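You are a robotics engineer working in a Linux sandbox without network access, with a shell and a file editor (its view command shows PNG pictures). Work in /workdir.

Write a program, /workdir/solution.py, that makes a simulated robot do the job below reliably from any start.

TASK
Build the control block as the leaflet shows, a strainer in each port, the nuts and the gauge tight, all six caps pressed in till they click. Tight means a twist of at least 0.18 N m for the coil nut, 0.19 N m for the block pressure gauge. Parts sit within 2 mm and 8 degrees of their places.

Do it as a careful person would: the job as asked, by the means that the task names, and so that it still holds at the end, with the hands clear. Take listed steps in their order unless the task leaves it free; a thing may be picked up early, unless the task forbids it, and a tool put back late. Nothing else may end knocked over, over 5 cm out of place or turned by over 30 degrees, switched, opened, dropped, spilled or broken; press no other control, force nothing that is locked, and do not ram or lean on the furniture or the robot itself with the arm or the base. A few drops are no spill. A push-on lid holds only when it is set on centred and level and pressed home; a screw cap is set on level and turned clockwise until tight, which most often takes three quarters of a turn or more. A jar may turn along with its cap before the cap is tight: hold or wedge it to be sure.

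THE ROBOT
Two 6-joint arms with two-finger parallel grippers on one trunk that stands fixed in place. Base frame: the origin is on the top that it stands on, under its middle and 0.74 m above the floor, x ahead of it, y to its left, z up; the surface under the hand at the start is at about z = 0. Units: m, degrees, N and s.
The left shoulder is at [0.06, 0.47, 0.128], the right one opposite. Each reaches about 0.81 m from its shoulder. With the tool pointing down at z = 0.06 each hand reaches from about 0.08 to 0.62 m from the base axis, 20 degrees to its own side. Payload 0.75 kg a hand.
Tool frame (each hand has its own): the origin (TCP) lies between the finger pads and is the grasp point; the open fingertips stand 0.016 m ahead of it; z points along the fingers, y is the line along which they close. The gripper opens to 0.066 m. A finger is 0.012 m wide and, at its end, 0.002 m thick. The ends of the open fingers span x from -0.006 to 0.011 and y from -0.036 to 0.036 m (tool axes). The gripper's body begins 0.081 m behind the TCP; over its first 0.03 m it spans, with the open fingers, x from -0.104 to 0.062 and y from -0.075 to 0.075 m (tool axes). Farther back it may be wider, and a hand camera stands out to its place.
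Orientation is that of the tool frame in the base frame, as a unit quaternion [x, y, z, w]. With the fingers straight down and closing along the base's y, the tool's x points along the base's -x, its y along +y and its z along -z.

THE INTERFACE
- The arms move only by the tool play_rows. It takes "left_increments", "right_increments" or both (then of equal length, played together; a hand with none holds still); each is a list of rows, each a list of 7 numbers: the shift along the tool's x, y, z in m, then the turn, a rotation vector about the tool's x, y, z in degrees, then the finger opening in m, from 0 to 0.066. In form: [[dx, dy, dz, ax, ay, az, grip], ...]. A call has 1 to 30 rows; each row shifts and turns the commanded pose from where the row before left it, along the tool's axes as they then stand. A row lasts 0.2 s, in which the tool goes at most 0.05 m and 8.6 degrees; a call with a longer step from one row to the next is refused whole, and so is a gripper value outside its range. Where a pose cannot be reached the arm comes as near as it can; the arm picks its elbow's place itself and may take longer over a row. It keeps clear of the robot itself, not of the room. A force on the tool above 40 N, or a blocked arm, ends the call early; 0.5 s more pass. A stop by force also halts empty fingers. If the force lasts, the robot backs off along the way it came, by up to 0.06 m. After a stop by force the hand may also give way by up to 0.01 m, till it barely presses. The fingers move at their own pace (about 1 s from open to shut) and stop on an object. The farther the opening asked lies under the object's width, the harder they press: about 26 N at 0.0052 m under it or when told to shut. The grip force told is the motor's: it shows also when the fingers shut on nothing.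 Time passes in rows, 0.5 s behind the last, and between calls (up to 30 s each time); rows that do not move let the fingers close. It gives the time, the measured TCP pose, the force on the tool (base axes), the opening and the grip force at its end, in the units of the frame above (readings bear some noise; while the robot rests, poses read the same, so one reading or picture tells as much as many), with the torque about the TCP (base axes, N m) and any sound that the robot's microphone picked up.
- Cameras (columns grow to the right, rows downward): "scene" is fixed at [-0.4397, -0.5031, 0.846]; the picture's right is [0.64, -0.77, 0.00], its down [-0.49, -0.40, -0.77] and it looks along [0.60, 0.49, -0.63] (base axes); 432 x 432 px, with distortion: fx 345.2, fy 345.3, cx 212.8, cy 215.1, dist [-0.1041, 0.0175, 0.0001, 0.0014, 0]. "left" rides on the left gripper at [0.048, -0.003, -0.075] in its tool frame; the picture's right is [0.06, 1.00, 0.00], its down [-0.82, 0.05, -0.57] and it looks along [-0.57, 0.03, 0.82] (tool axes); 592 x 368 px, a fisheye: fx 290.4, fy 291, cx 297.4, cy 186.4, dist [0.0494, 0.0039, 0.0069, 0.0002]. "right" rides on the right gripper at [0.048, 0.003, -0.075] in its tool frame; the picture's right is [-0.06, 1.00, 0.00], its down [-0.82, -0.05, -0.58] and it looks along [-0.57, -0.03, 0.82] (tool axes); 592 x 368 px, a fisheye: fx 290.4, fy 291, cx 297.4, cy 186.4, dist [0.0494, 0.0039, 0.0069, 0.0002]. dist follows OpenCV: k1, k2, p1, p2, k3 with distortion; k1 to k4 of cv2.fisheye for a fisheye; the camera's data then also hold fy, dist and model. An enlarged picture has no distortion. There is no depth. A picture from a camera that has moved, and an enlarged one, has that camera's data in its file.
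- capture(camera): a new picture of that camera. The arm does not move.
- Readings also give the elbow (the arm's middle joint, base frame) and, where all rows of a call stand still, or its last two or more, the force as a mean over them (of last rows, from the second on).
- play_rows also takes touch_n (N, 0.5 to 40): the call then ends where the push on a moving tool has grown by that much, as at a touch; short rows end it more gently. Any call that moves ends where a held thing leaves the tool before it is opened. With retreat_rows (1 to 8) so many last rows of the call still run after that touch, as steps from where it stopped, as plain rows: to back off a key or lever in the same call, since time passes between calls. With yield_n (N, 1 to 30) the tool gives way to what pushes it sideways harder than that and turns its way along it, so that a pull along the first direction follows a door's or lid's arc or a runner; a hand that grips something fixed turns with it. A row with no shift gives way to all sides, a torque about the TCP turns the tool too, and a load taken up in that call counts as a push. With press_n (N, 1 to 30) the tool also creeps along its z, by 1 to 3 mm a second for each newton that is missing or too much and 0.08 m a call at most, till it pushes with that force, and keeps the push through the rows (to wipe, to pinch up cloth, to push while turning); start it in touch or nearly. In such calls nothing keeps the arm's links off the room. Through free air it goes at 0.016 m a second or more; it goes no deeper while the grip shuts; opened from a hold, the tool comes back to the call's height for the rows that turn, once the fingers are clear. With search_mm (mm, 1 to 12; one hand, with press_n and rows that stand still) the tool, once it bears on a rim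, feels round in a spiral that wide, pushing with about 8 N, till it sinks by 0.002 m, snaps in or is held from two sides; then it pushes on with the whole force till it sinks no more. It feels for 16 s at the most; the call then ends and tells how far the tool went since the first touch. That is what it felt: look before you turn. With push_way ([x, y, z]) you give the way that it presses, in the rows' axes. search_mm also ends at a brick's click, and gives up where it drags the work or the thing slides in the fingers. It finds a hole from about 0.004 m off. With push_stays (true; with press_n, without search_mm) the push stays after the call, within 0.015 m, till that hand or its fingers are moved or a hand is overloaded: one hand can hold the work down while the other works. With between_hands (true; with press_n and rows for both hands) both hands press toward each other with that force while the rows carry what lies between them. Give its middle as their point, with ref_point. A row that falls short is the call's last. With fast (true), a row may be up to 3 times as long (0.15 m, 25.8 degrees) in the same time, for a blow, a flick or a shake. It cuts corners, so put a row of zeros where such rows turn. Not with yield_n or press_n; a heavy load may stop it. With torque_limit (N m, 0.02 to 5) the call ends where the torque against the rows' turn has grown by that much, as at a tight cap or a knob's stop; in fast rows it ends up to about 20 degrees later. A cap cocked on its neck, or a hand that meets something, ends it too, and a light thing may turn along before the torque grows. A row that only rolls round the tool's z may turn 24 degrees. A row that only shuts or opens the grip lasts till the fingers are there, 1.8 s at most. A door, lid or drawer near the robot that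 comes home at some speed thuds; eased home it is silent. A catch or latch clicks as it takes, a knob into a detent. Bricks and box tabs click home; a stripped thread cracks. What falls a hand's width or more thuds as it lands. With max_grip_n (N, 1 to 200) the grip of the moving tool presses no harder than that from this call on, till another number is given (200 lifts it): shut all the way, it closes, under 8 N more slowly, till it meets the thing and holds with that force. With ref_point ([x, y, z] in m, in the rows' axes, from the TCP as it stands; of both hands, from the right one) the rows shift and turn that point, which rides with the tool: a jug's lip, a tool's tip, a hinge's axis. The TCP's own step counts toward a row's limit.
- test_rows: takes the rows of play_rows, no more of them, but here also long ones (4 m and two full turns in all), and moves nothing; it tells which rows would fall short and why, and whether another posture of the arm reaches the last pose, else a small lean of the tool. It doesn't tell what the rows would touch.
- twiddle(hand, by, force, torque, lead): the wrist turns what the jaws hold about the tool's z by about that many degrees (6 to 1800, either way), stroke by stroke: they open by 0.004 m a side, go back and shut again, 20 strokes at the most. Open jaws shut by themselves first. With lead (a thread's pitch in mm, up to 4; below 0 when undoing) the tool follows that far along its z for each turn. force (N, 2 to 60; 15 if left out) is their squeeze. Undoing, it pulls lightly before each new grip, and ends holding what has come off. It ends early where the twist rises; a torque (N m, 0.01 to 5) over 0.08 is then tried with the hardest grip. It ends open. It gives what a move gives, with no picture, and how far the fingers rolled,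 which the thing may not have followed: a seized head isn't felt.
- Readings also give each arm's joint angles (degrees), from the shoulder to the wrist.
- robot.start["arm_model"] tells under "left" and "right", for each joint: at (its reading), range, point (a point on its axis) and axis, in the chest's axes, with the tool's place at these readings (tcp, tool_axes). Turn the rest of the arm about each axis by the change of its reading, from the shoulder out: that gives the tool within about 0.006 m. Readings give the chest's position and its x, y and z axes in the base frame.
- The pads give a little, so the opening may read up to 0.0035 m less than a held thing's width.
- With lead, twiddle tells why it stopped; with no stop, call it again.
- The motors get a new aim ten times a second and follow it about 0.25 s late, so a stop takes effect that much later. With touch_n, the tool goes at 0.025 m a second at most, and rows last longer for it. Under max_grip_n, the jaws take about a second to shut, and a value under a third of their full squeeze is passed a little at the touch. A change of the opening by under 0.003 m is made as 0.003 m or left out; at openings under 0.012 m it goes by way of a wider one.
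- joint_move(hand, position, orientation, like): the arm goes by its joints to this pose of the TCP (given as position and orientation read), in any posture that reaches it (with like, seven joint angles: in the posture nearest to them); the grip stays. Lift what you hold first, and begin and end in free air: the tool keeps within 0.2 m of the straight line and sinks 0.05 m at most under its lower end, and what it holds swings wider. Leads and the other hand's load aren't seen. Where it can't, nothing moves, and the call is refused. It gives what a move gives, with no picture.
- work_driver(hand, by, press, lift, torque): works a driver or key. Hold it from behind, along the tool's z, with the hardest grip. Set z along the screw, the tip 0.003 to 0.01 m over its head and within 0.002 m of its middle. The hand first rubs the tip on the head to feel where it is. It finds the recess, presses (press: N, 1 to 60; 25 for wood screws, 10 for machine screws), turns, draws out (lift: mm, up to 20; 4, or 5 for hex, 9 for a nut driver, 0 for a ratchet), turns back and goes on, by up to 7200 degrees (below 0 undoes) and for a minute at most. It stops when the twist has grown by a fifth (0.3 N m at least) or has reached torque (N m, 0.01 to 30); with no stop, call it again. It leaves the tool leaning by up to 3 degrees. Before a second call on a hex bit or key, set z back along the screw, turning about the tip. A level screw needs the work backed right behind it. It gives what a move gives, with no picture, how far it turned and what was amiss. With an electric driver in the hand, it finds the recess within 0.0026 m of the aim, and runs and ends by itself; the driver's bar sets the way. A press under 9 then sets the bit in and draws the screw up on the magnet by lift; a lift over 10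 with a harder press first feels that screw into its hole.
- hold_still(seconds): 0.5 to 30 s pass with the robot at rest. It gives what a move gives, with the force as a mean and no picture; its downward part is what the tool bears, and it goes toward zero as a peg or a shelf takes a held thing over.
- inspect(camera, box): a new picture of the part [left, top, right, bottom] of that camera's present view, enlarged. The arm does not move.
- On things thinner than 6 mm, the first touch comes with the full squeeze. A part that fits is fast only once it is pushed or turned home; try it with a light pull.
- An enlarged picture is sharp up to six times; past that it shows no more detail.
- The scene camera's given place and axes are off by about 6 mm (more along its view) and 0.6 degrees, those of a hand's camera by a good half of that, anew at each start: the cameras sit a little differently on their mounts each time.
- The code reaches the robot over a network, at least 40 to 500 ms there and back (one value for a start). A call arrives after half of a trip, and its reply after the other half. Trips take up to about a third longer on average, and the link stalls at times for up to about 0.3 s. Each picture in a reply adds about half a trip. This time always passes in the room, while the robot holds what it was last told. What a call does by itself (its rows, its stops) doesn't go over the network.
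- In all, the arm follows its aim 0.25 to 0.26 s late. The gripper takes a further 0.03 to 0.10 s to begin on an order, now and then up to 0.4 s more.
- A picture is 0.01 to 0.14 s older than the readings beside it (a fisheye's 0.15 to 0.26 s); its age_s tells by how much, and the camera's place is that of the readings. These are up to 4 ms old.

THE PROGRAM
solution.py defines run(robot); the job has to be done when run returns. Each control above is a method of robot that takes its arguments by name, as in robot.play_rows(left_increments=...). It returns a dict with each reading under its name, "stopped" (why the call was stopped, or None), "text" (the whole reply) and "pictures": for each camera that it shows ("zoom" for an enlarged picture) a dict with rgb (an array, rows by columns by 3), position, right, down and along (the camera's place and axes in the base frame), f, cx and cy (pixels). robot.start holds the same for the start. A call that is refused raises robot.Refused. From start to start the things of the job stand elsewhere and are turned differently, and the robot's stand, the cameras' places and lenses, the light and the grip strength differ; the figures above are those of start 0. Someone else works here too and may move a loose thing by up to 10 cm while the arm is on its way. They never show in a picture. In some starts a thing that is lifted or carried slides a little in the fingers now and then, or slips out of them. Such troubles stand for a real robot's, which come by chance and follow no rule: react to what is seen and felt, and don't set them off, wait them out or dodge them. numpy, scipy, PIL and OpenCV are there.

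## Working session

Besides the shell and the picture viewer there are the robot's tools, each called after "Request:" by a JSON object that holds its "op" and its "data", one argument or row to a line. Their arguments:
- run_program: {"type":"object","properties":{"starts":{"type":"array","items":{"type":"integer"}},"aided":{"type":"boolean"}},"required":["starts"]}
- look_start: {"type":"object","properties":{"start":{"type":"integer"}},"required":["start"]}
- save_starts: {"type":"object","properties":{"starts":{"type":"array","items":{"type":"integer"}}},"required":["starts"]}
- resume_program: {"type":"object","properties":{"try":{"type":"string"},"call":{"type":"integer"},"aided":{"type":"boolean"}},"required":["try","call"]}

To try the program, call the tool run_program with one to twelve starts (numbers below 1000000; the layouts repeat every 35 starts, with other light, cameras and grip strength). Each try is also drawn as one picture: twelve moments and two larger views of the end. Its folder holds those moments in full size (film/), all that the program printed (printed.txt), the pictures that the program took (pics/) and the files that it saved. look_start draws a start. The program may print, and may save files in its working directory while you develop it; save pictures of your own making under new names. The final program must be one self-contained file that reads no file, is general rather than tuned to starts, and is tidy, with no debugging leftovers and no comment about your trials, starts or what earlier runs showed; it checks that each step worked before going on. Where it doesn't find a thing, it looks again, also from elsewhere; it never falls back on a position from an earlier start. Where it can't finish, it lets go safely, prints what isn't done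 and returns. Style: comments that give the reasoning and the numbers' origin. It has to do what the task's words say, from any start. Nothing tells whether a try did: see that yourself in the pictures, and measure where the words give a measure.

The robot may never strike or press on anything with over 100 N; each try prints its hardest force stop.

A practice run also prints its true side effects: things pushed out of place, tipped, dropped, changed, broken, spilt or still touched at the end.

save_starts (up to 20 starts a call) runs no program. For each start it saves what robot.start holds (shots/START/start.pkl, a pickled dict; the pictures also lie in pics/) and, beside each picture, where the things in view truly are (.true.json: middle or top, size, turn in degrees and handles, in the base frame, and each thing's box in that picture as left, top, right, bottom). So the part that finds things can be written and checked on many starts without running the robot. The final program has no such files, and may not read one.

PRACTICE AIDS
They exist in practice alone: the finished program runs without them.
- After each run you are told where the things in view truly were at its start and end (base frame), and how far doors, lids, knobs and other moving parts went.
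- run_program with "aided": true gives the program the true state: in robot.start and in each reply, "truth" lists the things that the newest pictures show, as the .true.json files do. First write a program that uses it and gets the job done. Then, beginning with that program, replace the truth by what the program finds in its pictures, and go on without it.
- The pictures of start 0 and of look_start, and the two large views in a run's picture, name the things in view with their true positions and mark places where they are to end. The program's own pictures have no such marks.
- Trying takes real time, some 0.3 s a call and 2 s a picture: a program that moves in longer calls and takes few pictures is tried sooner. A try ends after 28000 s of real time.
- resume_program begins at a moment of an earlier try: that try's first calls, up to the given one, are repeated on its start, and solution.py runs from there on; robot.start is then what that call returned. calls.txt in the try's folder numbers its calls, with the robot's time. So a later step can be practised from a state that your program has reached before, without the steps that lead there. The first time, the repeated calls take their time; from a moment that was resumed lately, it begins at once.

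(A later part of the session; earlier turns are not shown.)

```bash
cd /workdir && sed -n 1,30p solution.py && sed -n 1630,1662p solution.py && sed -n 1800,2261p solution.py
```

```text
"""Builds the control block: strainers, port caps, gauge, spacers, coils, nuts and terminal caps, in that order.

The holes leave about half a millimetre of play, while a hand lies some millimetres from its
reading. So each hand first views the block from many sides, which gives the block's place and
that arm's errors, and then maps the table. Each part is measured from close by, measured again
in the fingers, let down into its seat by feel, pressed or screwed home, and checked in a picture.
After any setback the hand backs off, looks anew and plans again.
"""
import functools
import itertools
import re

import cv2
import numpy as np
from scipy.ndimage import gaussian_filter1d
from scipy.optimize import linear_sum_assignment
from scipy.sparse.csgraph import dijkstra
from scipy.spatial.transform import Rotation

MM = 0.001
DEG = np.pi / 180
EX, EY, EZ = np.eye(3)
norm = np.linalg.norm


class Setback(Exception):
    """A step did not go as planned; the caller looks again and retries."""


# ---------------------------------------------------------------- poses (4 x 4 matrices, or stacks of them)

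HOVER = 0.045  # the hand stops this far over a part to look at it
ROOMS = (0.012, 0.009, 0.006, 0.004)  # the fingers open this much wider than the part, as space allows
RELAY = 5.0  # setting a part down and taking it anew, in the units of effort()


class Seat:
    """Where a part belongs. `home` is its pose there; its foot meets the hole or the stem `mouth`
    higher up, and the fingers can take it down to `handed` over home."""

    def __init__(self, shape, home, mouth, handed):
        self.shape, self.home, self.mouth, self.handed = shape, home, mouth, handed
        self.on_stem, self.snaps = shape in (SPACER, COIL, NUT), shape in (PORT_CAP, TERMINAL_CAP)
        self.twist = {NUT: 0.18, GAUGE: 0.19}.get(shape)  # N m that the task calls tight
        self.part, self.clicked, self.pushes, self.done = None, False, 0, False

    def at_home(self):
        return self.part is not None and (self.part.T - self.home)[2, 3] < 2 * MM


@functools.cache
def grips_of(shape):
    """Tool poses in the part's frame, from all round each closing axis, and the widths they hold."""
    grips, widths = [], []
    for axis, width, point, least, most in shape.holds:
        sides = (1,) if shape.round and axis is EY else (1, -1)  # a round part's spin gives the other side
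        for angle, side in itertools.product((*range(-170, 181, 10), -135, -45, 45, 135), sides):
            if least <= abs(angle) <= most:
                R = swing(EY, axis) @ ry(angle * DEG) @ np.diag([-side, side, -1.0])
                grips.append(pose(point - R @ PAD, R))
                widths.append(width)
    return np.array(grips), np.array(widths)

            raise Setback(f"no place for the {self.shape.name} as it lies in the hand")
        return place[k, 0], None


# ---------------------------------------------------------------- handling parts

def examine(arm):
    """Measures how the part truly lies in the fingers: it shifts when they shut, and may slide later."""
    load, best = arm.load, None
    view = arm.look(apply(arm.tool @ load.T, load.shape.middle), load.shape.span + 0.016)
    view.hidden = np.zeros_like(view.fingers)  # the camera looks in between the fingers
    seen_from = inv(view.in_tool)
    for x, z, tilt in sorted(itertools.product((0, -4, 4), (0, 4, -4), (0, -12, 12)), key=np.count_nonzero):
        guess = pivoted(PAD, pose((x * MM, 0, z * MM), ry(tilt * DEG))) @ load.T
        fit = load.shape.fit(view, lambda d: seen_from @ pivoted(PAD, nudge(d)) @ guess,
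                             (2 * MM, MM, 2 * MM, 0.015, 0.06, 0.02), (24, 14, 8, 4, 3))
        if best is None or fit.score > best.score + 0.03:
            best = fit
        if best.share > 0.58:
            break
    if best.share < 0.3:
        raise Setback(f"the {load.shape.name} cannot be made out in the hand")
    load.T = view.in_tool @ best.T


def pick(bench, arm, part, grip, width):
    """Looks at the part from close by, takes it by the grip and lifts it."""
    def grasp():
        tool = part.T @ grip
        return moved(tool, EZ * headroom(tool, width, underside(part.shape, part.T)))

    bench.go(arm, moved(grasp(), EZ * HOVER), opening_for(arm, grasp(), width, bench.solids(part)))
    part = bench.confirm(arm.look(part.middle), part)
    tool, solids = grasp(), bench.solids(part)
    if np.isinf(effort(arm, tool[None], width, solids, (0, 0.015))):
        raise Setback(f"no room for the hand at the {part.shape.name}")
    if not arm.admits(moved(tool, -EZ * MM)):
        arm.berth += 3 * MM
        raise Setback(f"this grip on the {part.shape.name} takes the hand too near the robot")
    arm.grip = min(opening_for(arm, tool, width, solids), OPEN)
    # The fingers are lined up while their ends are still over the part.
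    over = apply(part.T, part.shape.corners)[:, 2].max() - apply(tool, PAD)[2] + 0.008
    arm.glide(moved(tool, EZ * (over + 0.007)))
    arm.settle(moved(tool, EZ * over), MM, 2.5 * MM)
    arm.glide(moved(tool, EZ * 8 * MM))
    arm.settle(tool, 0.8 * MM, MM, tries=4)
    slack = apply(inv(arm.tool), part.middle) - apply(inv(grip), part.shape.middle)
    part.weight = 0  # whatever happens now, the next look knows better
    arm.set_grip(0)
    if not -3.6 * MM < arm.width - width < 1.5 * MM:  # the pads give by up to 3.5 mm
        raise Setback(f"the fingers did not shut on the {part.shape.name} as they should")
    bench.loose.remove(part)
    arm.load = Part(part.shape, moved(inv(grip), slack * (1, 0, 1)), part.rest)
    on_stem = norm(apply(bench.block, STEMS) - part.middle * (1, 1, 0) - EZ * BLOCK_TOP, axis=1).min() < 0.025
    arm.rise(max(HOVER, on_stem * (STEM_TOP + 0.012 - underside(part.shape, part.T))))
    examine(arm)


def bring(bench, arm, place, height):
    """Carries the part to `height` over the pose `place`, and measures it there once more."""
    planned = arm.load.T
    bench.go(arm, within_reach(arm, moved(place, EZ * height) @ inv(planned)))
    examine(arm)
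    slid = offset(inv(planned), inv(arm.load.T))
    if norm(slid[:3]) > 4 * MM or norm(slid[3:]) > 6 * DEG:
        raise Setback(f"the {arm.load.shape.name} has slid in the fingers")


def lower(arm, place, gap, tolerance):
    """Sets the part's foot `gap` over the pose `place`; returns the tool pose that would put it there."""
    tool = place @ inv(arm.load.T)
    if (arm.tool - tool)[2, 3] > gap + 0.012:
        arm.glide(moved(tool, EZ * (gap + 0.007)))
    arm.settle(moved(tool, EZ * gap), tolerance, 1.5 * MM, arm.load.T[:3, 3])
    return tool


def let_go(bench, arm):
    arm.set_grip(opening_for(arm, arm.tool, arm.width + MM, bench.solids()))
    arm.load = None


def set_down(bench, arm, place, rest):
    """Rests the part on the table, to be taken anew."""
    shape = arm.load.shape
    bring(bench, arm, place, HOVER)
    bench.update(arm.look(place[:3, 3]))
    if min(solid.distance(apply(place, shape.middle)) for solid in bench.solids()) < shape.span + 0.005:
        raise Setback("something lies where the part was to be set down")
    arm.hop(moved(lower(arm, place, 3 * MM, 1.5 * MM), -EZ * 2 * MM), free=False)
    rested = arm.tool @ arm.load.T
    let_go(bench, arm)
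    bench.loose.append(Part(shape, moved(place, (rested - place)[:3, 3] * (1, 1, 0)), rest))
    arm.rise(HOVER)


def put_aside(bench, arm):
    """Lays the part on open table however it sits in the fingers, for when nothing else will do; returns where."""
    spot = bench.open_spots(arm.load.shape, (0.2, -0.2 * SIDE[arm.hand], 0))[0]
    tool = pose(spot, downward(0))
    low = min(apply(tool @ arm.load.T, arm.load.shape.corners)[:, 2].min(), -0.016)
    bench.go(arm, moved(tool, EZ * (HOVER - low)))
    arm.glide(moved(tool, EZ * (3 * MM - low)))
    let_go(bench, arm)
    arm.rise(HOVER)
    return spot


def height_in_seat(bench, view, seat, heights):
    """How far over its home the part is seen on the seat's axis, trying from each of `heights`; or None."""
    shape, eye = seat.shape, apply(inv(seat.home), view.camera[:3, 3])
    higher = [other for other in bench.fitted if other is not seat.part and other.T[2, 3] > seat.home[2, 3]]
    view.hidden = view.fingers | view.cover(lumps_of(higher), view.camera)
    seen_from, best = inv(view.camera) @ seat.home, None
    for height in heights:
        def outline(from_part):
            columns = shape.outline(from_part)
            X = columns[0] + EZ * height
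            if seat.on_stem:
                hidden = behind_cylinder(eye, X + unit(eye - X) * MM, (0, 0), 0.0068, -1, seat.mouth)
            else:
                way = (seat.mouth - MM - X[:, 2:]) / (eye[2] - X[:, 2:])
                hidden = (way[:, 0] > 0) & (norm((X + way * (eye - X))[:, :2], axis=1) > 0.0066)
            return [column[~hidden] for column in columns]

        fit = Fit(view, outline, lambda x: seen_from @ pose(x[:3] + EZ * height, rz(x[3])),
                  (0.7 * MM, 0.7 * MM, 2 * MM, 0.08), (20, 12, 7, 4, 3), slack=1.5)
        if best is None or fit.score > best.score + 0.03:
            best = fit
    found = view.camera @ best.T
    masks = colour_masks(view, view.hidden)
    # With so little table in the picture to compare with, brass and yellow may pass for each other.
    coloured = masks["brass"] | masks["yellow"] if shape in (STRAINER, NUT, TERMINAL_CAP) else masks[shape.colour]
    coloured = coloured[Part(shape, found).showing(view, view.hidden)[0]]
    # Filled seats give a share over 0.5 and a fifth or more of the part's colour; empty ones up to 0.4 and a twelfth.
    return found if best.share > 0.45 and best.count >= 8 and coloured.sum() > 0.1 * coloured.size else None


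def peck(arm, mouth, depth):
    """Lets the part down in short steps; returns whether it gets `depth` below the pose `mouth`.

    The arm is soft sideways, so a chamfer leads the part in from about a millimetre off.
    """
    tool = lower(arm, mouth, 2.5 * MM, 0.6 * MM)
    for level in (0.5 * MM, 3.5 * MM, 6.5 * MM):
        arm.hop(moved(tool, -EZ * level), free=False)
        sunk = (mouth - arm.tool @ arm.load.T)[2, 3]
        if sunk > depth:
            break
    return sunk > depth


# Where to try for a hole (mm): at its reckoned middle, then on two rings round it.
TRIES = np.array([(0, 0, 0)] * 2 + [rz(a * DEG)[:, 0] * 1.1 for a in (0, 180, 60, 240, 120, 300)]
                 + [rz(a * DEG)[:, 0] * 2.1 for a in (30, 210, 90, 270, 150, 330)]) * MM


def insert(bench, arm, seat, place):
    """Puts the part into its hole or over its stem, as far as the fingers can take it, and lets go."""
    def above():
        return (arm.tool @ arm.load.T - seat.home)[2, 3] - seat.handed

    mouth = moved(place, EZ * seat.mouth)
    bring(bench, arm, mouth, 0.02)
    arm.sounds.clear()
    if not any(peck(arm, moved(mouth, shift), min(4 * MM, (seat.mouth - seat.handed) / 2)) for shift in TRIES):
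        raise Setback(f"the {seat.shape.name} does not go into its place")
    arm.glide(moved(arm.tool, -EZ * (above() + MM)), 0.006)
    if seat.snaps or above() > 2.5 * MM:  # the pads hold some 25 N along the fingers
        arm.push((10, 16, 22) if seat.snaps else (5, 10), arm.load.T[:3, 3])
    if above() > 5.5 * MM and not seat.on_stem:  # let go there, it would topple
        raise Setback(f"the {seat.shape.name} does not go down far enough")
    try:
        let_go(bench, arm)
        arm.rise(max(0.035, STEM_TOP + 0.012 - apply(arm.tool, PAD)[2]) if seat.on_stem else 0.035)
    finally:
        seat.clicked = arm.snapped()  # a cap that the grip held askew snaps only once it is let go
    return arm.look(seat.home[:3, 3] + EZ * seat.shape.middle[2], seat.shape.span + 0.02)


def upright_arm(bench, point, width, solids):
    """The arm that best points straight down at `point`, whichever way its fingers stand; and that pose."""
    tools = pose(point + PAD, downward(np.arange(12) * 30 * DEG))
    costs = [effort(arm, tools, width, solids, (0, 0.004)) + 0.3 * (arm not in bench.out) for arm in bench.arms]
    k, n = np.unravel_index(np.argmin(costs), np.shape(costs))
    if np.isinf(costs[k][n]):
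        raise Setback("neither arm can point straight down there")
    return bench.arms[k], tools[n]


def push_home(bench, seat):
    """Presses a cap with the shut fingers' ends, which cannot slide as a grip does."""
    top = seat.part.T[:3, 3] + EZ * (seat.shape.height + 8 * MM)
    arm, tool = upright_arm(bench, top, 0, bench.solids(seat.part))
    bench.go(arm, within_reach(arm, moved(tool, EZ * 0.02)), 0)
    arm.sounds.clear()
    arm.glide(moved(tool, EZ * 7 * MM))
    arm.settle(tool, MM, 1.5 * MM)
    arm.hop(moved(tool, -EZ * 6 * MM), free=False)
    try:
        arm.push((16, 22, 27, 30), EZ * 0.016)  # push fits take up to 25 N; the robot stops at 40 N
        arm.rise(0.03)
    finally:
        seat.clicked, seat.pushes = arm.snapped(), seat.pushes + 1


STROKE = 165 * DEG  # the last joint turns 175 degrees either way


def tighten(bench, seat):
    """Screws a nut or the gauge home, stroke by stroke, by the last joint alone; returns False if it only spins."""
    width, point = seat.shape.holds[0][1:3]
    # The soft arm sinks by up to 7 mm in a stroke; from this height the fingers' ends stay off the coil.
    arm, tool = upright_arm(bench, apply(seat.home, point + EZ * 5 * MM), width, bench.solids(seat.part))
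    opening = width + 0.009

    def poised(height):
        """The tool's pose at this height over its hold, with the last joint as it stands."""
        return arm.tool_at(np.r_[arm.joints_for(moved(tool, EZ * height))[:5], arm.q[5]])

    def astray():
        """A grip that slips rolls sideways off the part."""
        return norm((arm.tool - tool)[:2, 3]) > 3 * MM

    def take_hold(roll):
        """Grips anew at this angle of the last joint; returns the twist that its own friction shows."""
        if astray():
            arm.rise(0.02)
            arm.hop(poised(0.014))
        arm.hop(poised(0.007))  # so that the way back drags nothing along
        arm.roll(roll - 6 * DEG - arm.q[5])
        arm.settle(poised(0), 0.7 * MM, 1.2 * MM)
        arm.roll(6 * DEG)
        idle = arm.twist
        arm.set_grip(0)
        if abs(arm.width - width) > 4 * MM:
            raise Setback(f"the fingers did not shut on the {seat.shape.name} as they should")
        return idle

    def stroke():
        """Turns through the joint's whole range; returns whether the part resisted on the way."""
        take_hold(-STROKE)
        # The stop on torque comes about 0.3 s late; the big gauge, on which no grip slips, is turned slower.
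        step, stopped = (11 if seat.shape is NUT else 5.5) * DEG, None
        while not (stopped or astray()) and arm.q[5] < STROKE - 8 * DEG:
            stopped = arm.roll(min(STROKE - arm.q[5], 29.9 * step), step, torque_limit=0.08)
        arm.set_grip(opening)
        return stopped or astray()

    def nip():
        """Turns on in steps of 2 degrees; returns the twist that two readings showed, in units of tight."""
        idle, twists = take_hold(-60 * DEG), [0, 0]
        while len(twists) < 22 and sorted(twists)[-2] < 1.5 and not astray():
            arm.roll(2 * DEG)
            twists.append((arm.twist - idle) / seat.twist)
        arm.set_grip(opening)
        return sorted(twists)[-2]

    bench.go(arm, within_reach(arm, moved(tool, EZ * 0.025)), opening)
    arm.glide(moved(tool, EZ * 4 * MM))
    # The joint's friction blurs the twist by about a quarter of what is asked for, so the aim is half
    # as much again. A weak grip slips before that; then three nips beyond the mark will do.
    nips, resisted = 0, False
    for _ in range(16):  # twice the strokes that a nut's 6 mm of thread take
        if nips or stroke():
            twist = nip()
            nips = nips + 1 if twist > 0.7 else 0
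            resisted = resisted or nips > 0
            if twist > 1.5 or nips >= 3 and twist > 1.1:
                arm.rise(0.03)
                return True
    if resisted:
        raise Setback(f"the {seat.shape.name} resists but does not get tight")
    arm.rise(0.03)
    return False


# ---------------------------------------------------------------- the job

class Job:
    """Works through the leaflet's steps: strainers, port caps, gauge, spacers, coils, nuts, terminal caps."""
    PATIENCE = 14  # setbacks in a row after which a step is given up

    def __init__(self, robot):
        self.bench, self.seats, self.seat, self.lost_at = Bench(robot), {}, None, None

    def lay_out(self):
        """The seats' heights (mm over the table) were found by letting each part down onto the block."""
        for shape, places, home, mouth, handed in (
                (STRAINER, PORTS, 25, 56, 43), (PORT_CAP, PORTS, 48, 56, 48), (GAUGE, [GAUGE_HOLE], 44, 56, 52),
                (SPACER, STEMS, 65, 127, 65), (COIL, STEMS, 74, 127, 74), (NUT, STEMS, 118, 127, 123),
                (TERMINAL_CAP, STEMS + COIL.SOCKET, 94, 102, 94)):
            self.seats[shape] = [Seat(shape, self.bench.block @ pose((*place[:2], home * MM)),
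                                      (mouth - home) * MM, (handed - home) * MM) for place in places]

    def undone(self):
        return [seat for seats in self.seats.values() for seat in seats if not seat.done]

    def work(self):
        steps = setbacks = 0
        while (not self.seats or self.undone()) and setbacks <= self.PATIENCE and steps <= 3 * self.PATIENCE:
            left, steps = len(self.undone()), steps + 1
            try:
                if self.seats:
                    self.advance(self.seats[self.undone()[0].shape], setbacks)
                else:
                    self.bench.survey(self.bench.calibrate())
                    self.lay_out()
            except Exception as setback:  # whatever it was, backing off and looking again is the remedy
                print(f"{self.undone()[0].shape.name if left else 'survey'}: {setback}")
                setbacks += 1
                self.recover()
            if len(self.undone()) != left:
                steps = setbacks = 0

    def advance(self, seats, setbacks):
        """Takes the next step towards filling these seats."""
        bench, shape = self.bench, seats[0].shape
        for seat in seats:
            if seat.part and not seat.done:
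                if setbacks % 4 == 3 and not any(self.occupied(seat, view) for view in self.views_of(seat)):
                    raise Setback("it is no longer in its place")
                return self.finish(seat)
        planner = Planner(bench, shape, whim=0.7 * setbacks)
        arm = next((arm for arm in bench.arms if arm.load), None)
        if arm and setbacks % 4 == 3:  # it will not go as it is held
            self.lost_at = put_aside(bench, arm)
            return
        if arm is None:
            parts = [part for part in bench.loose if part.shape is shape]
            # A lost part may be in the way of the others; one that was never seen may be behind them.
            if bench.missing(shape) > 0 and not (parts and setbacks > 3):
                return self.find(seats)
            parts = [part for part in parts if part.rest == PERCHED] or parts
            choice = planner.choose_pick(parts, [seat for seat in seats if not seat.part])
            if choice is None:
                bench.reconsider(parts[0])
                raise Setback("no grip gets one to its place")
            self.seat, arm, part, grip, width = choice
            self.lost_at = part.middle
            pick(bench, arm, part, grip, width)
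        place, rest = planner.choose_release(arm, self.seat)
        self.lost_at = place[:3, 3]
        if rest is not None:
            set_down(bench, arm, place, rest)
        elif not self.occupied(self.seat, insert(bench, arm, self.seat, place)):
            raise Setback("it is not seen in its place")

    def views_of(self, seat):
        """Yields close pictures of the seat, the first from the robot's side."""
        bench, point = self.bench, seat.home[:3, 3] + EZ * min(seat.shape.high[2], 0.03)
        arm = min(bench.arms, key=lambda arm: norm(point - shoulder(arm.hand)) - 0.08 * (arm in bench.out))
        for yaw in (35, 80, -10, 125):
            try:
                bench.go(arm, within_reach(arm, looking_at(point, SIDE[arm.hand] * yaw * DEG, 0, 0.17)), 0.05)
            except Setback:
                continue
            yield arm.look(point, seat.shape.span + 0.02)

    def occupied(self, seat, view):
        """Whether the picture shows a part in the seat; the map follows what it shows."""
        T = height_in_seat(self.bench, view, seat, sorted({0, seat.handed, min(seat.mouth, seat.handed + 5 * MM)}))
        if seat.part:
            self.bench.fitted.remove(seat.part)
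        seat.part = None if T is None else Part(seat.shape, T, PERCHED)
        if seat.part:
            self.bench.fitted.append(seat.part)
        return T is not None

    def finish(self, seat):
        """Tightens or presses what needs it, and counts the seat as done if the part is seen at home."""
        self.lost_at, spins = seat.home[:3, 3], False
        if seat.twist:
            spins = not tighten(self.bench, seat)
        elif seat.snaps and not seat.clicked:
            push_home(self.bench, seat)
        elif seat.at_home():
            seat.done = True
            return
        if not any(self.occupied(seat, view) and seat.at_home() for view in self.views_of(seat)):
            seat.clicked = False
            if seat.part and seat.shape in (SPACER, COIL):  # it has jammed on the stem and must come off again
                self.take_back(seat)
            raise Setback("it is not seen at home")
        if spins:
            if seat.shape is NUT:  # upside down, as a fall may leave it, it slides past the thread
                seat.part.T = seat.part.T @ NUT.flip
                self.take_back(seat)
            raise Setback("it spins without getting tight")
        if seat.snaps and not seat.clicked:
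            if seat.pushes < 3:
                raise Setback("no click was heard")
            print(f"{seat.shape.name}: no click was heard, but it sits at home and gives no further")
        if seat.shape is NUT:
            self.aim_at_socket(self.seats[NUT].index(seat))
        seat.done = True

    def take_back(self, seat):
        """Counts the seat's part as loose again, so that it is taken off and fitted anew."""
        self.bench.fitted.remove(seat.part)
        self.bench.loose.append(seat.part)
        seat.part = None

    def aim_at_socket(self, n):
        """The nut may have taken its coil along as far as the rail allows, and the socket with it."""
        coil, cap = self.seats[COIL][n], self.seats[TERMINAL_CAP][n]
        for view in self.views_of(coil):
            T = height_in_seat(self.bench, view, coil, [0])
            if T is not None:
                coil.part.T, cap.home[:2, 3] = T, apply(T, COIL.SOCKET)[:2]
                return
        raise Setback("the coil under the nut cannot be made out")

    def find(self, seats):
        """Looks for a part that is unaccounted for; it may have fallen into a seat."""
        for seat in seats:
            near = self.lost_at is not None and norm((seat.home[:3, 3] - self.lost_at)[:2]) < 0.08
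            if not seat.part and (near or seat is self.seat):
                if any(self.occupied(seat, view) for view in itertools.islice(self.views_of(seat), 2)):
                    return
        self.bench.search(seats[0].shape, self.lost_at)
        if self.bench.missing(seats[0].shape) > 0:
            raise Setback("one is nowhere to be seen")

    def recover(self):
        """After a setback: notes a lost load, frees the fingers and draws the hand straight up."""
        for arm in self.bench.out:
            try:
                if arm.load and not arm.holding():
                    self.lost_at, arm.load = arm.tool[:3, 3], None
                if not arm.load and arm.grip == 0:
                    arm.set_grip(arm.width + 0.008)
                tips = apply(arm.tool @ arm.load.T, arm.load.shape.corners) if arm.load else apply(arm.tool, [PAD])
                over_block = (np.abs(apply(inv(self.bench.block), arm.tool[:3, 3]))[:2] < (0.09, 0.17)).all()
                rise = (STEM_TOP + 0.015 if over_block else 0.05) - tips[:, 2].min()
                if rise > 0:
                    arm.rise(rise)
            except Setback as setback:
                print(f"while backing off: {setback}")

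    def leave(self):
        """Lays down what is still held, takes the hands away and tells what is not done."""
        for arm in self.bench.arms:
            for _ in range(3):
                try:
                    if arm.load:
                        put_aside(self.bench, arm)
                    if arm in self.bench.out:
                        self.bench.park(arm)
                except Setback as setback:
                    print(f"while leaving: {setback}")
                    self.recover()
        for shape in SHAPES:
            count = sum(not seat.done for seat in self.seats[shape]) if self.seats else stock(shape)
            if count:
                print(f"not done: {count} of {stock(shape)} {shape.name}(s)")


def run(robot):
    job = Job(robot)
    job.work()
    job.leave()
```

View /workdir/tmp/ends041.png

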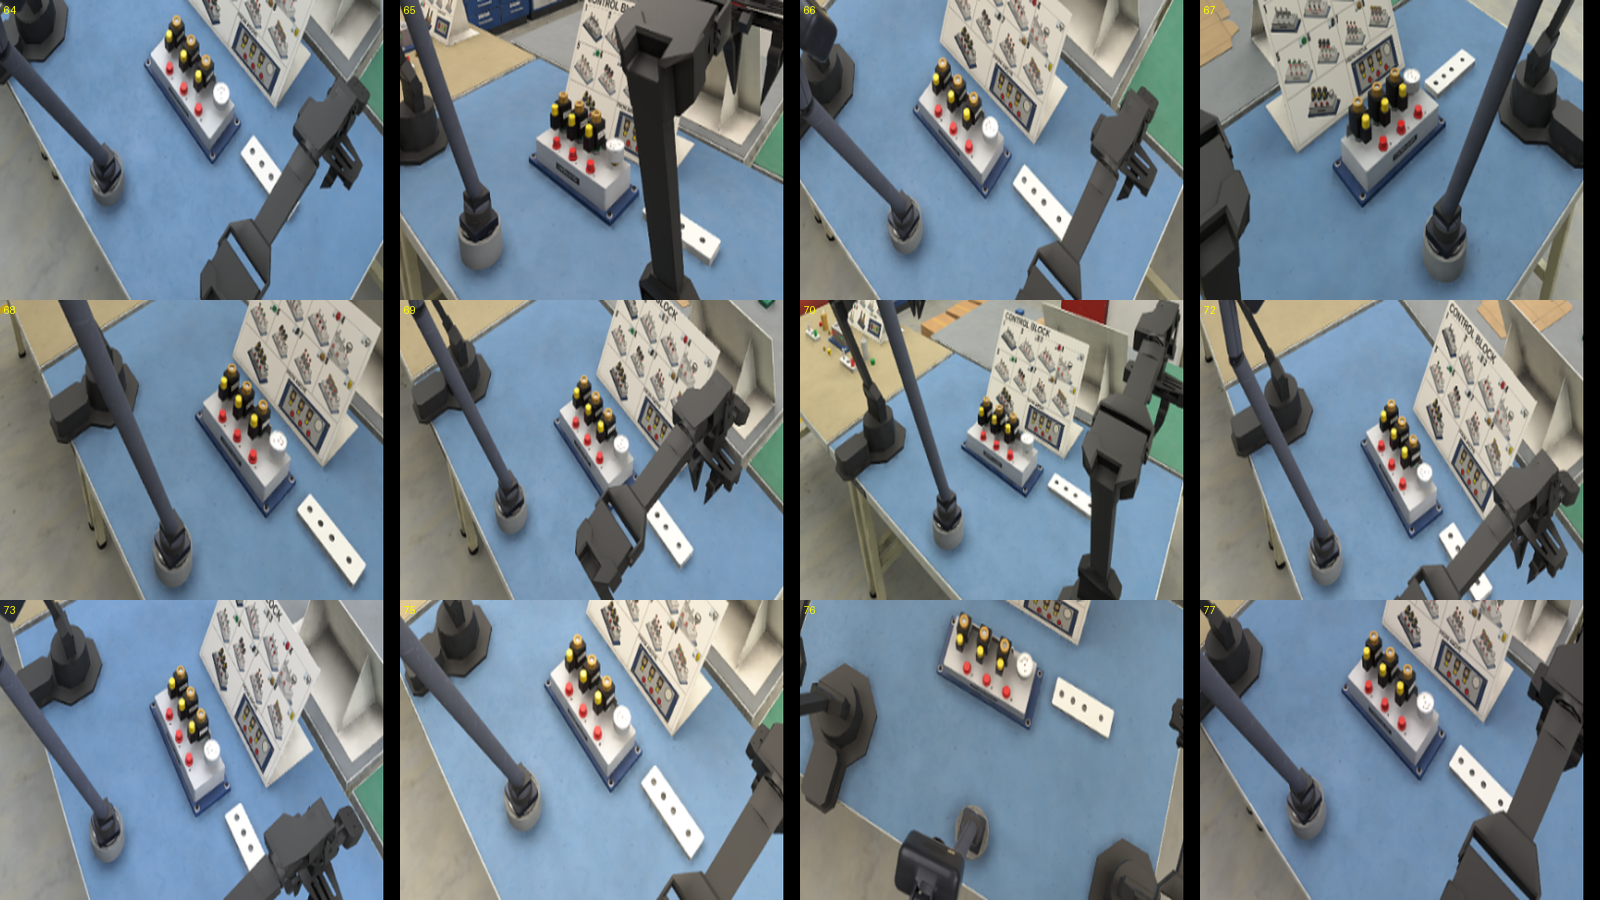

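```bash
cd /workdir && sed -n 476,960p solution.py
```

```text
RAY_STEPS = np.r_[0.5, 1, 1.7, 2.5, np.arange(3.5, 14, 1.5), np.arange(15, 66, 3)] * MM


class Shape:
    """What all parts have in common.

    `tint` weighs red, green and blue so as to set the part off from the blue table and the grey
    block, `turns` are the ways it can rest (upright first), `lumps` its convex pieces and
    `holds` the ways to take it: closing axis, width, pad point, and the least and the most
    degrees by which the hand is swung round that axis, from above.
    """
    reversible, wobbly = False, None  # whether both ends look alike; a rest in which it is not to be set down

    def __init__(self, name, colour, tint, turns, lumps, holds, polarity=1):
        self.name, self.colour, self.tint, self.polarity = name, colour, np.array(tint), polarity
        self.lumps, self.holds, self.corners = lumps, holds, np.concatenate(lumps)
        self.low, self.high = self.corners.min(0), self.corners.max(0)
        self.middle, self.span = (self.low + self.high) / 2, norm(self.high - self.low) / 2
        self.rests = [pose(-EZ * (self.corners @ R[2]).min() - R @ self.middle * (1, 1, 0), R) for R in turns]

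    def outline(self, eye):
        """The edges seen from `eye`; those against the background use the part's tint."""
        X, along, outward, tint, sign = self.edges(eye).arrays()
        ray = unit(eye - X)
        sunk = np.where(self.inside(X), 4 * MM, 0)[:, None, None]  # the gauge's hub lies under its rim
        seen = ~self.inside(X[:, None] + (RAY_STEPS[:, None] + sunk) * ray[:, None]).any(1)
        X, along, outward, tint, sign, ray = (a[seen] for a in (X, along, outward, tint, sign, ray))
        aside = unit(np.cross(ray, along))
        aside *= np.sign((aside * outward).sum(1))[:, None] * 0.25 * MM
        rim = ~self.inside((X + aside)[:, None] - RAY_STEPS[:, None] * ray[:, None]).any(1) & (sign == 0)
        return X, along, outward, np.where(rim[:, None], self.tint, tint), np.where(rim, self.polarity, sign)

    def spins(self, rest):
        """Whether the part looks the same however it is turned about the vertical."""
        return self.round and abs(self.rests[rest][2, 2]) > 0.99

    def fit(self, view, placing, spread, reaches):
        return Fit(view, self.outline, placing, spread, reaches, slack=1.5)


class Turned(Shape):
    """A round part: its (radius, height) profile, further (radius, height, polarity) circles,
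    the holds across it (height, least and most swing) and the tilts (degrees) at which it can lie."""
    round = True

    def __init__(self, name, colour, tint, profile, circles, across, tilts, polarity=1):
        self.profile = np.array(profile) * MM
        self.circles = [(r * MM, z * MM, sign) for r, z, sign in circles]
        r, z = self.profile.T
        self.height, self.levels = z[-1], z + np.arange(len(z)) * 1e-7
        ring = np.array([rz(a)[:, 0] for a in np.arange(24) * 15 * DEG])
        pieces = np.split(self.profile, np.flatnonzero(np.diff(z) == 0) + 1)
        lumps = [np.concatenate([ring * radius + EZ * level for radius, level in piece]) for piece in pieces]
        holds = [(EY, 2 * np.interp(level * MM, self.levels, r), EZ * level * MM, *swings) for level, *swings in across]
        holds.append((EZ, self.height, EZ * self.height / 2, 0, 0))
        self.reversible, self.flip = np.allclose(r, r[::-1]), pose(EZ * self.height, rx(np.pi))
        super().__init__(name, colour, tint, [ry(tilt * DEG) for tilt in (0, *tilts)], lumps, holds, polarity)

    def inside(self, X):
        radius = np.interp(X[..., 2], self.levels, self.profile[:, 0])
        return (norm(X[..., :2], axis=-1) < radius - 1e-4) & (X[..., 2] > 5e-5) & (X[..., 2] < self.height - 5e-5)

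    def edges(self, eye):
        edges = Outline()
        chain = np.r_[[(0, 0)], self.profile, [(0, self.height)]]
        steps = unit(np.diff(chain, axis=0))
        for (r, z), before, after in zip(self.profile, steps, steps[1:]):
            if before[0] * after[1] > before[1] * after[0]:  # hollow corners show no clear edge
                edges.circle((0, 0, z), r, int(20 + 1.5 * r / MM), slope=heading((before + after)[::-1] * [1, -1]))
        for (r0, z0), (r1, z1) in zip(self.profile, self.profile[1:]):
            if r0 == r1 and z1 - z0 > 3 * MM:
                edges.flanks(eye, EZ * z0, r0, z1 - z0, int((z1 - z0) / (1.5 * MM)))
        for r, z, sign in self.circles:
            edges.circle((0, 0, z), r, int(10 + 2.5 * r / MM), BRIGHT, sign)
        return edges


class Strainer(Turned):
    """The strainer: a grey mesh between two brass rings that are a little stouter."""

    def edges(self, eye):
        edges = super().edges(eye)
        for z, inward in ((3.9 * MM, 1), (18.1 * MM, -1)):
            near = (eye[2] - z) * inward < 0  # the nearer ring hides some mesh, the mesh some of the other ring
            edges.circle((0, 0, z), (6.9 if near else 6.5) * MM, 30, WARM, 1, inward * 90 * DEG)
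            if near:
                edges.circle((0, 0, z - inward * 3.3 * MM), 4.9 * MM, 22)
        return edges


class Coil(Shape):
    """The coil: a body round the bore and a terminal block on its -x side."""
    round, wobbly = False, 2  # on the terminal's end
    # middle x, half length, half width, corner radius, bottom, top
    BLOCKS = np.array([(0, 20, 18, 4.5, 0, 44), (-31, 12, 11.5, 2.5, 0, 28)]) * MM
    SOCKET = np.array([-31.5, 0, 28]) * MM
    BEVEL = 0.6 * MM
    flip, FLIPPED_RESTS = pose(EZ * 0.044, rx(np.pi)), (3, 1, 2, 0, 5, 4)

    def __init__(self):
        lumps = [np.array([(x + a * (length - c), b * (width - d), z) for a in (-1, 1) for b in (-1, 1)
                           for c, d in ((0, r / 2), (r / 2, 0)) for z in (z0, z1)])
                 for x, length, width, r, z0, z1 in self.BLOCKS]
        turns = [ry(a * DEG) for a in (0, 90, -90, 180)] + [rx(a * DEG) for a in (90, -90)]
        holds = [(EY, 0.036, EZ * 0.030, 0, 135), (EY, 0.036, EZ * 0.014, 90, 180), (EX, 0.040, EZ * 0.037, 0, 30),
                 (EZ, 0.044, EZ * 0.022, 0, 180)]
        super().__init__("coil", "black", -BRIGHT, turns, lumps, holds)

    def inside(self, X):
        found = False
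        for x, length, width, r, z0, z1 in self.BLOCKS:
            d = norm(np.maximum(np.abs(X[..., :2] - (x, 0)) - (length - r, width - r), 0), axis=-1) - r
            e = np.abs(X[..., 2] - (z0 + z1) / 2) - (z1 - z0) / 2
            found = found | ((d < -1e-4) & (e < -1e-4) & (d + e < -self.BEVEL - 1e-4))
        return found

    def edges(self, eye):
        edges = Outline()
        for x, length, width, r, z0, z1 in self.BLOCKS:
            for out, along, half, span in ((EX, EY, length, width), (EY, EX, width, length)):
                for side, (z, up), (a, b) in itertools.product((-1, 1), ((z0, -1), (z1, 1)), ((1, 0), (0, 1))):
                    middle = EX * x + side * out * (half - a * self.BEVEL) + EZ * (z - up * b * self.BEVEL)
                    edges.line(middle - along * (span - r), middle + along * (span - r),
                               side * out * (1 + b) + EZ * up * (1 + a), int(span / (2 * MM)))
            for a, b in itertools.product((-1, 1), (-1, 1)):
                edges.flanks(eye, np.array([x + a * (length - r), b * (width - r), z0 + MM]), r, z1 - z0 - 2 * MM, 10)
        for z in (0, 0.044):
            edges.circle((0, 0, z), 0.0069, 30, BRIGHT, -1)
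        edges.circle(self.SOCKET, 0.0073, 30, BRIGHT, 1)
        return edges


STRAINER = Strainer("strainer", "metal", WARM, [(6.3, 0), (6.9, 0.6), (6.9, 21.4), (6.3, 22)],
                    [], [(18, 0, 90), (11, 80, 90)], [90])
PORT_CAP = Turned("port cap", "red", (1, -1, 0),
                  [(5.8, 0), (7, 1.2), (7, 8), (13, 8), (13, 10.5), (10, 10.5), (10, 23), (9, 24)],
                  [], [(18.5, 0, 70), (9.25, 80, 180)], [48.6, 103.5, 180])
GAUGE = Turned("gauge", "metal", (1, 0, -0.5),
               [(5.3, 0), (6.1, 0.8), (6.1, 17.2), (8, 17.2), (8, 27), (23.4, 27), (24.3, 27.9), (24.3, 47.4),
                (24.3, 50), (23.8, 50.5)], [(22.2, 50.5, 0), (1.8, 48.8, -1)], [(41, 0, 180)], [56, 90, 180],
               polarity=0)
SPACER = Turned("spacer", "green", (-0.7, 1.4, -0.7), [(13.6, 0), (14, 0.4), (14, 8.6), (13.6, 9)],
                [(7.7, 9, 0), (7.7, 0, 0)], [(6, 0, 90)], [90])
COIL = Coil()
NUT = Turned("nut", "metal", WARM, [(12.6, 0), (13.2, 0.6), (13.2, 13.4), (12.6, 14)],
             [(6.8, 14, 0), (6.8, 0, 0)], [(7, 0, 180)], [90])
TERMINAL_CAP = Turned("terminal cap", "yellow", (0.4, 0.4, -0.8),
                      [(5.8, 0), (7, 1.2), (7, 8), (9.5, 8), (9.5, 22.6), (8.1, 24)],
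                      [], [(17, 0, 135), (13, 135, 180)], [90, 180])
SHAPES = [STRAINER, PORT_CAP, GAUGE, SPACER, COIL, NUT, TERMINAL_CAP]


# ---------------------------------------------------------------- one arm

OPEN = 0.066
PAD = np.array([0, 0, 0.012])  # the tapered fingers touch near their ends, this far ahead of the TCP
WIDE_VIEW = (126, 0, 466, 340)  # the part of a hand camera's picture that the gripper's body leaves free


class Arm:
    """Moves one arm to true poses. `q`, `reading` and `aim` are in the robot's own, uncorrected terms."""

    # Friction and weight make each joint stop short of its aim, so the aim has to lie this far beyond
    # it on the way down (first row) and up. SAG adds to that for each metre that the arm stands out
    # from the joint. These are measured values to start from; hop() keeps them up.
    LAG = np.array([[-0.3, 0.32, -0.3, 0, -0.07, -0.28], [0.3, 0.33, 0.15, 0, -0.05, 0.28]]) * DEG
    SAG = np.array([[0, -4.7, -2.2, 0, 0, 0], [0, -1.6, -0.9, 0, 0, 0]]) * DEG
    FINE = np.array([0.05, 0.1, 0.1, 0.1, 0.15, 0.4]) * DEG  # a joint that moves less has no clear way
    STIFFNESS = np.array([43, 265, 227, 78, 37, 10.4])  # N m per radian that a joint is held off its aim

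    def __init__(self, robot, hand):
        self.robot, self.hand, self.lag = robot, hand, self.LAG.copy()
        self.offsets, self.base, self.mount, self.mount_doubt = np.zeros(6), np.eye(4), np.eye(4), 5 * MM
        self.load = None  # the part in the fingers, with its pose in the tool frame
        self.berth = 0.126  # test_rows lets the hand come about this near to the arm's own foot
        self.sounds = []
        self.read(robot.start)
        self.aim, self.grip = self.reading, OPEN
        picture = robot.start["pictures"][hand]
        self.lens = inv(self.reading) @ camera_pose(picture)
        self.focal, self.centre = picture["f"], np.array([picture["cx"], picture["cy"]])
        self.frame = np.array(picture["rgb"].shape[1::-1])

    def read(self, reply):
        def get(name):
            return reply[f"{self.hand}_{name}"]
        self.reading = pose(get("position"), Rotation.from_quat(get("orientation")).as_matrix())
        self.angles, self.width = get("joint angles"), get("gripper_width")
        # The quaternion and the joint angles are both rounded to about 0.1 degrees; the position is finer.
        side, q = SIDE[self.hand], inverse(self.hand, self.reading)
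        J = 10 * jacobian(self.hand, q)
        told = np.delete(self.angles, 2) * (side, 1, 1, side, 1, side) * DEG
        self.q = q + np.linalg.solve(1.3 * np.eye(6) + J.T @ J, told - q)
        self.twist = -np.array(get("wrist_torque")) @ self.reading[:3, 2]  # against a clockwise turn
        self.sounds += [line for line in reply.get("text", "").splitlines() if "heard" in line]

    def tool_at(self, q):
        return self.base @ forward(self.hand, q + self.offsets)

    @property
    def tool(self):
        return self.tool_at(self.q)

    def joints_for(self, T):
        return inverse(self.hand, inv(self.base) @ T) - self.offsets

    def allows(self, q):
        return ((q > JOINT_LOW) & (q < JOINT_HIGH)).all(-1) & (q[..., 2] + self.offsets[2] > JOINT_LOW[2])

    def look(self, point=None, radius=0.06):
        """A wide view, or one that is enlarged to show `radius` around a point."""
        box = WIDE_VIEW
        if point is not None:
            Y = apply(inv(self.tool @ self.mount @ self.lens), point)
            half = np.clip(self.focal * radius / norm(Y), 60, 170)
            middle = self.centre + self.focal * angle_between(Y, EZ) * unit(Y[:2])  # a fisheye maps angles
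            middle = np.clip(middle, half, self.frame - half)
            box = np.r_[middle - half, middle + half]
        picture = self.robot.inspect(camera=self.hand, box=[int(edge) for edge in box])["pictures"]["zoom"]
        return View(picture, self)

    def send(self, rows, **options):
        """Plays rows; returns why the robot stopped early, if it did."""
        try:
            reply = self.robot.play_rows(**{f"{self.hand}_increments": rows}, **options)
        except self.robot.Refused as refusal:
            return f"refused: {refusal}"
        self.read(reply)
        return reply["stopped"]

    def play(self, aims):
        for first in range(0, len(aims), 30):
            rows = []
            for aim in aims[first:first + 30]:
                step = offset(self.aim, aim)
                rows.append([*map(float, step[:3]), *map(float, step[3:] / DEG), self.grip])
                self.aim = aim
            stopped = self.send(rows)
            if stopped:
                self.sync()
                raise Setback(stopped)

    def set_grip(self, width):
        self.grip = float(np.clip(width, 0, OPEN))
        self.play([self.aim])

    def holding(self):
        """Whether there is still something between the fingers."""
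        self.send([[0.0] * 7])
        return self.width > 0.005

    def snapped(self):
        """Whether a cap was heard to snap in, and not to pop out again."""
        return re.findall("snap|pop", " ".join(self.sounds))[-1:] == ["snap"]

    def admits(self, T):
        """Whether the robot's own check lets the tool go straight to T."""
        step = offset(self.aim, forward(self.hand, self.lagged(self.joints_for(T), 0)))
        row = [*map(float, step[:3]), *map(float, step[3:] / DEG), self.grip]
        return "robot's body" not in self.robot.test_rows(**{f"{self.hand}_increments": [row]})["text"]

    def by_joints(self, aim):
        """A joint move to the aim; returns why the robot stopped early, if it did."""
        reply = self.robot.joint_move(hand=self.hand, position=aim[:3, 3].tolist(), like=self.angles,
                                      orientation=Rotation.from_matrix(aim[:3, :3]).as_quat().tolist())
        self.aim = aim
        self.read(reply)
        return reply["stopped"]

    def sync(self):
        """Makes the robot's commanded pose known again after a stop."""
        try:
            self.by_joints(forward(self.hand, self.lagged(self.q, 0)))
        except self.robot.Refused:
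            self.aim = self.reading  # a stop leaves it at the measured pose

    def lagged(self, target, way):
        """The joint aim that brings the joints to `target` when they come from the side `way`."""
        forearm = FOREARM * np.sin(target[1] + target[2])
        lag = self.lag + self.SAG * (0, UPPER_ARM * np.sin(target[1] + UPPER_ARM_BEND) + forearm, forearm, 0, 0, 0)
        return target + lag.mean(0) + (lag[1] - lag[0]) / 2 * way

    def steps(self, waypoints, stride=0.035):
        """Aims along straight joint-space legs, each within a row's limits, easing in and out."""
        path = np.array([inverse(self.hand, self.aim), *waypoints])
        path[:, 2] = np.maximum(path[:, 2], UPPER_ARM_BEND + 4 * DEG)
        fine = np.concatenate([np.linspace(a, b, 12)[:-1] for a, b in zip(path, path[1:])] + [path[-1:]])
        tools = forward(self.hand, fine)
        cost = [offset(a, b) for a, b in zip(tools, tools[1:])]
        cost = np.r_[0, np.cumsum([max(norm(c[:3]) / stride, norm(c[3:]) / (7 * DEG)) + 1e-9 for c in cost])]
        marks = np.linspace(0, cost[-1], int(np.ceil(cost[-1])) + 1)
        if len(marks) > 2:
            marks = np.sort(np.r_[marks, marks[1] / 3, marks[-1] - marks[1] / 3])
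        aims = list(forward(self.hand, np.transpose([np.interp(marks[1:], cost, column) for column in fine.T])))
        return aims + aims[-1:]

    def follow(self, waypoints):
        path = [self.q, *waypoints]
        self.play(self.steps([self.lagged(b, np.clip((b - a) / DEG, -1, 1)) for a, b in zip(path, path[1:])]))

    def glide(self, T, step=0.012):
        """Moves the tool along a straight line to T."""
        start = self.tool
        count = int(np.ceil(norm(T[:3, 3] - start[:3, 3]) / step + 1e-9))
        way = np.clip((self.joints_for(T) - self.q) / self.FINE, -1, 1)
        line = [self.joints_for(start @ nudge(offset(start, T) * k / count)) for k in range(1, count + 1)]
        self.play(self.steps([self.lagged(q, way) for q in line], step * 1.01))

    def rise(self, height):
        """Lifts the tool straight up, as far towards `height` as the arm reaches."""
        heights = np.linspace(height, 0, 10)
        self.glide(moved(self.tool, EZ * heights[self.allows(self.joints_for(
            moved(self.tool, EZ * heights[:, None]))).argmax()]))

    def hop(self, T, free=True):
        """A short move to T by the joints, which lands twice as closely as rows do.

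        If it ends in free air, the lag is learnt from it: mostly from what exceeds the usual scatter.
        """
        target = self.joints_for(T)
        way = np.clip((target - self.q) / self.FINE, -1, 1)
        try:
            stopped = self.by_joints(forward(self.hand, self.lagged(target, way)))
        except self.robot.Refused:
            return self.glide(T)
        if stopped:
            self.sync()
            raise Setback(stopped)
        if free:
            short = np.clip(target - self.q, -0.7 * DEG, 0.7 * DEG)
            short = 0.8 * short - 0.6 * np.clip(short, -0.25 * DEG, 0.25 * DEG)
            self.lag += short * (1, 1, 1, 0.5, 0.5, 0.5) * np.array([way == -1, way == 1])
            self.lag = np.clip(self.lag, self.LAG - DEG, self.LAG + DEG)

    def settle(self, T, tolerance, rise, point=PAD, tries=6):
        """Comes down to T, again and again till the readings put the tool's `point` where T would.

        Small corrections get lost in the joints' friction, while a fresh way down lands within about
        0.4 mm sideways. Returns what is still missing.
        """
        for n in range(tries):
            if n or (self.tool - T)[2, 3] < 3 * MM:
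                self.hop(moved(T, EZ * 7 * MM))
            self.hop(T)
            miss, ease = apply(T, point) - apply(self.tool, point), 1 + 0.15 * n
            if norm(miss[:2]) < tolerance * ease and abs(miss[2]) < rise * ease:
                break
        if norm(miss[:2]) > 2.5 * MM or abs(miss[2]) > 5 * MM:
            raise Setback("the hand does not get to its place")
        return miss

    def push(self, forces, point):
        """Bears down at the tool's `point` with one of the forces after the other, till something snaps.

        Each joint's aim is set off by as much as its share of the load bends it. An aim that merely
        lies lower would tilt the soft arm and push aslant.
        """
        rest = self.q
        bend = -jacobian(self.hand, rest + self.offsets, point)[2] / self.STIFFNESS
        way = np.clip(5 * bend / self.FINE, -1, 1)
        for force in forces:
            if self.snapped():
                break
            self.play(self.steps([self.lagged(rest, way) + force * bend], 0.004))
        self.play(self.steps([self.lagged(self.q, way)], 0.01))  # eases off without pulling

    def roll(self, by, step=22 * DEG, **options):
        """Turns the last joint alone, clockwise as seen from behind; returns why it stopped early."""
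        count = int(abs(by) / step) + 1
        stopped = self.send([[0, 0, 0, 0, 0, float(by / count / DEG), self.grip]] * count, **options)
        self.aim = self.aim @ pose(R=rz(by))
        if stopped:
            self.sync()
        return stopped


# ---------------------------------------------------------------- keeping clear of things

class Solid:
    """A box, or a cylinder about its own z if it is round."""

    def __init__(self, T, low, high, round=False):
        low, high = np.array(low, float), np.array(high, float)
        self.half, self.round = (high - low) / 2, round
        self.middle = apply(T, (low + high) / 2)
        self.axes = T[:3, :3]
        ring = ([rz(a)[:2, 0] * 1.04 for a in np.arange(12) * 30 * DEG] if round
                else itertools.product((-1, 1), (-1, 1)))
        self.corners = self.middle + (np.array([(x, y, z) for x, y in ring for z in (-1, 1)]) * self.half) @ self.axes.T
        self.low, self.high = self.corners.min(0), self.corners.max(0)
        self.corners[:, 2] = np.maximum(self.corners[:, 2], 0)  # what lies under the table hides nothing

    def distance(self, X):
        Y = np.abs((X - self.middle) @ self.axes)
        if self.round:
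            d = [np.hypot(Y[..., 0], Y[..., 1]) - self.half[0], Y[..., 2] - self.half[2]]
        else:
            d = [Y[..., k] - self.half[k] for k in range(3)]
        return np.sqrt(sum(np.maximum(e, 0) ** 2 for e in d)) + np.minimum(np.maximum.reduce(d), 0)


def post(T, foot, radius, height):
    return Solid(T, np.array(foot) - (radius, radius, 0), np.array(foot) + (radius, radius, height), round=True)


def block_solids(T):
    solids = [Solid(T, (-0.055, -0.135, 0), (0.055, 0.135, BLOCK_TOP)),
              Solid(T, (-0.065, -0.160, 0), (0.065, 0.160, 0.012)),
              Solid(T, (0.046, -0.060, 0), (0.052, 0.126, 0.080))]
    solids += [post(T, (x, y, 0), 0.0075, 0.020) for x in (-0.054, 0.054) for y in (-0.149, 0.149)]
    solids += [post(T, stem, radius, height) for stem in STEMS for radius, height in ((0.0065, 0.071), (0.014, 0.007))]
    return solids


LEAFLET_FOOT, RACK_SIZE = (0.19, 0.42), (0.06, 0.19)


def leaflet_solids(T):
    """The leaflet's board leans back by 30 degrees from the front edge of its foot; props stand behind it."""
    board = T @ pose((-LEAFLET_FOOT[0] / 2, 0, 0.002), ry(30 * DEG))
    return [Solid(board, (-0.002, -0.212, 0), (0.16, 0.212, 0.335))]


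def rack_solids(T):
    return [Solid(T, (-0.031, -0.096, 0), (0.031, 0.096, 0.021))]


def robot_solids():
    """The camera pole and the two arm bases, 5 mm stouter than they are, as no picture has placed them."""
    here = np.eye(4)
    return [post(here, (0, 0, 0), 0.036, 1.0), post(here, (0, 0, 0), 0.055, 0.085)] + [
        post(here, (*shoulder(hand)[:2], 0), radius, height)
        for hand in SIDE for radius, height in ((0.113, 0.02), (0.075, 0.16))]


def finger_balls(width):
    """Balls (x, y, z, radius) in the tool frame that cover the fingers."""
    balls = []
    for z in (0.0145, 0.011, 0.006, 0.0, -0.007, -0.015, -0.024, -0.034, -0.046, -0.060, -0.074):
        half = np.interp(z, (-0.075, -0.045, 0.016), (0.022, 0.027, 0.0055))
        inner, outer = np.interp(z, (-0.055, 0.016), (0.007, 0)), np.interp(z, (-0.04, 0.016), (0.026, 0.003))
        radius = (outer - inner) / 2
        for x in np.linspace(radius - half, half - radius, 3):
            balls += [(x, side * (width / 2 + inner + radius), z, radius * 1.1) for side in (-1, 1)]
    return np.array(balls)


# The fingers' rail, the bracket on the -x side, the camera on the +x side and the wrist.
BODY_BALLS = np.array(
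    [(x, y, -0.093, 0.018) for x in (-0.012, 0.012) for y in np.linspace(-0.066, 0.066, 7)]
    + [(x, y, z, 0.02) for x, z in ((-0.098, -0.110), (-0.075, -0.112), (-0.100, -0.130), (-0.05, -0.125))
       for y in (-0.01, 0.01)]
    + [(0.05, 0, -0.08, 0.019), (0.045, 0, -0.105, 0.02)] + [(0, 0, z, 0.045) for z in (-0.13, -0.165, -0.2)])
WIDE_HAND = np.r_[finger_balls(OPEN), BODY_BALLS]


def clearance(arm, q, balls, solids):
    """For each row of joint angles, the least gap (up to 4 cm) of the forearm and the tool's balls to the solids."""
    elbow, wrist, tool = links(arm.hand, q + arm.offsets)
    X = np.concatenate([balls[:, :3] @ tool[:, :3, :3].swapaxes(1, 2) + tool[:, None, :3, 3],
                        np.linspace(wrist, elbow, 7, axis=1)], 1)
    X, radius = apply(arm.base, X), np.r_[balls[:, 3], [0.04] * 7]
    low, high = (X - radius[:, None]).min(1) - 0.04, (X + radius[:, None]).max(1) + 0.04
    gap = np.full(len(q), 0.04)
    for solid in solids:
        near = ((low < solid.high) & (high > solid.low)).all(1)
        if near.any():
            gap[near] = np.minimum(gap[near], (solid.distance(X[near]) - radius).min(1))
    return gap


def level_slab(top):
    return Solid(np.eye(4), (-2, -2, -1), (2, 2, top))


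def within_reach(arm, T):
    """T, with the fingers leaned away from the shoulder as little as makes it reachable."""
    across = unit(np.cross(T[:3, 3] - shoulder(arm.hand), EZ))
    for lean in np.arange(0, 60, 3) * DEG:
        leaned = pose(T[:3, 3], turn(across * lean) @ T[:3, :3])
        q = arm.joints_for(leaned)
        if q[2] > JOINT_LOW[2] + 8 * DEG and q[4] < JOINT_HIGH[4] - 2 * DEG:
            return leaned
    return T
```

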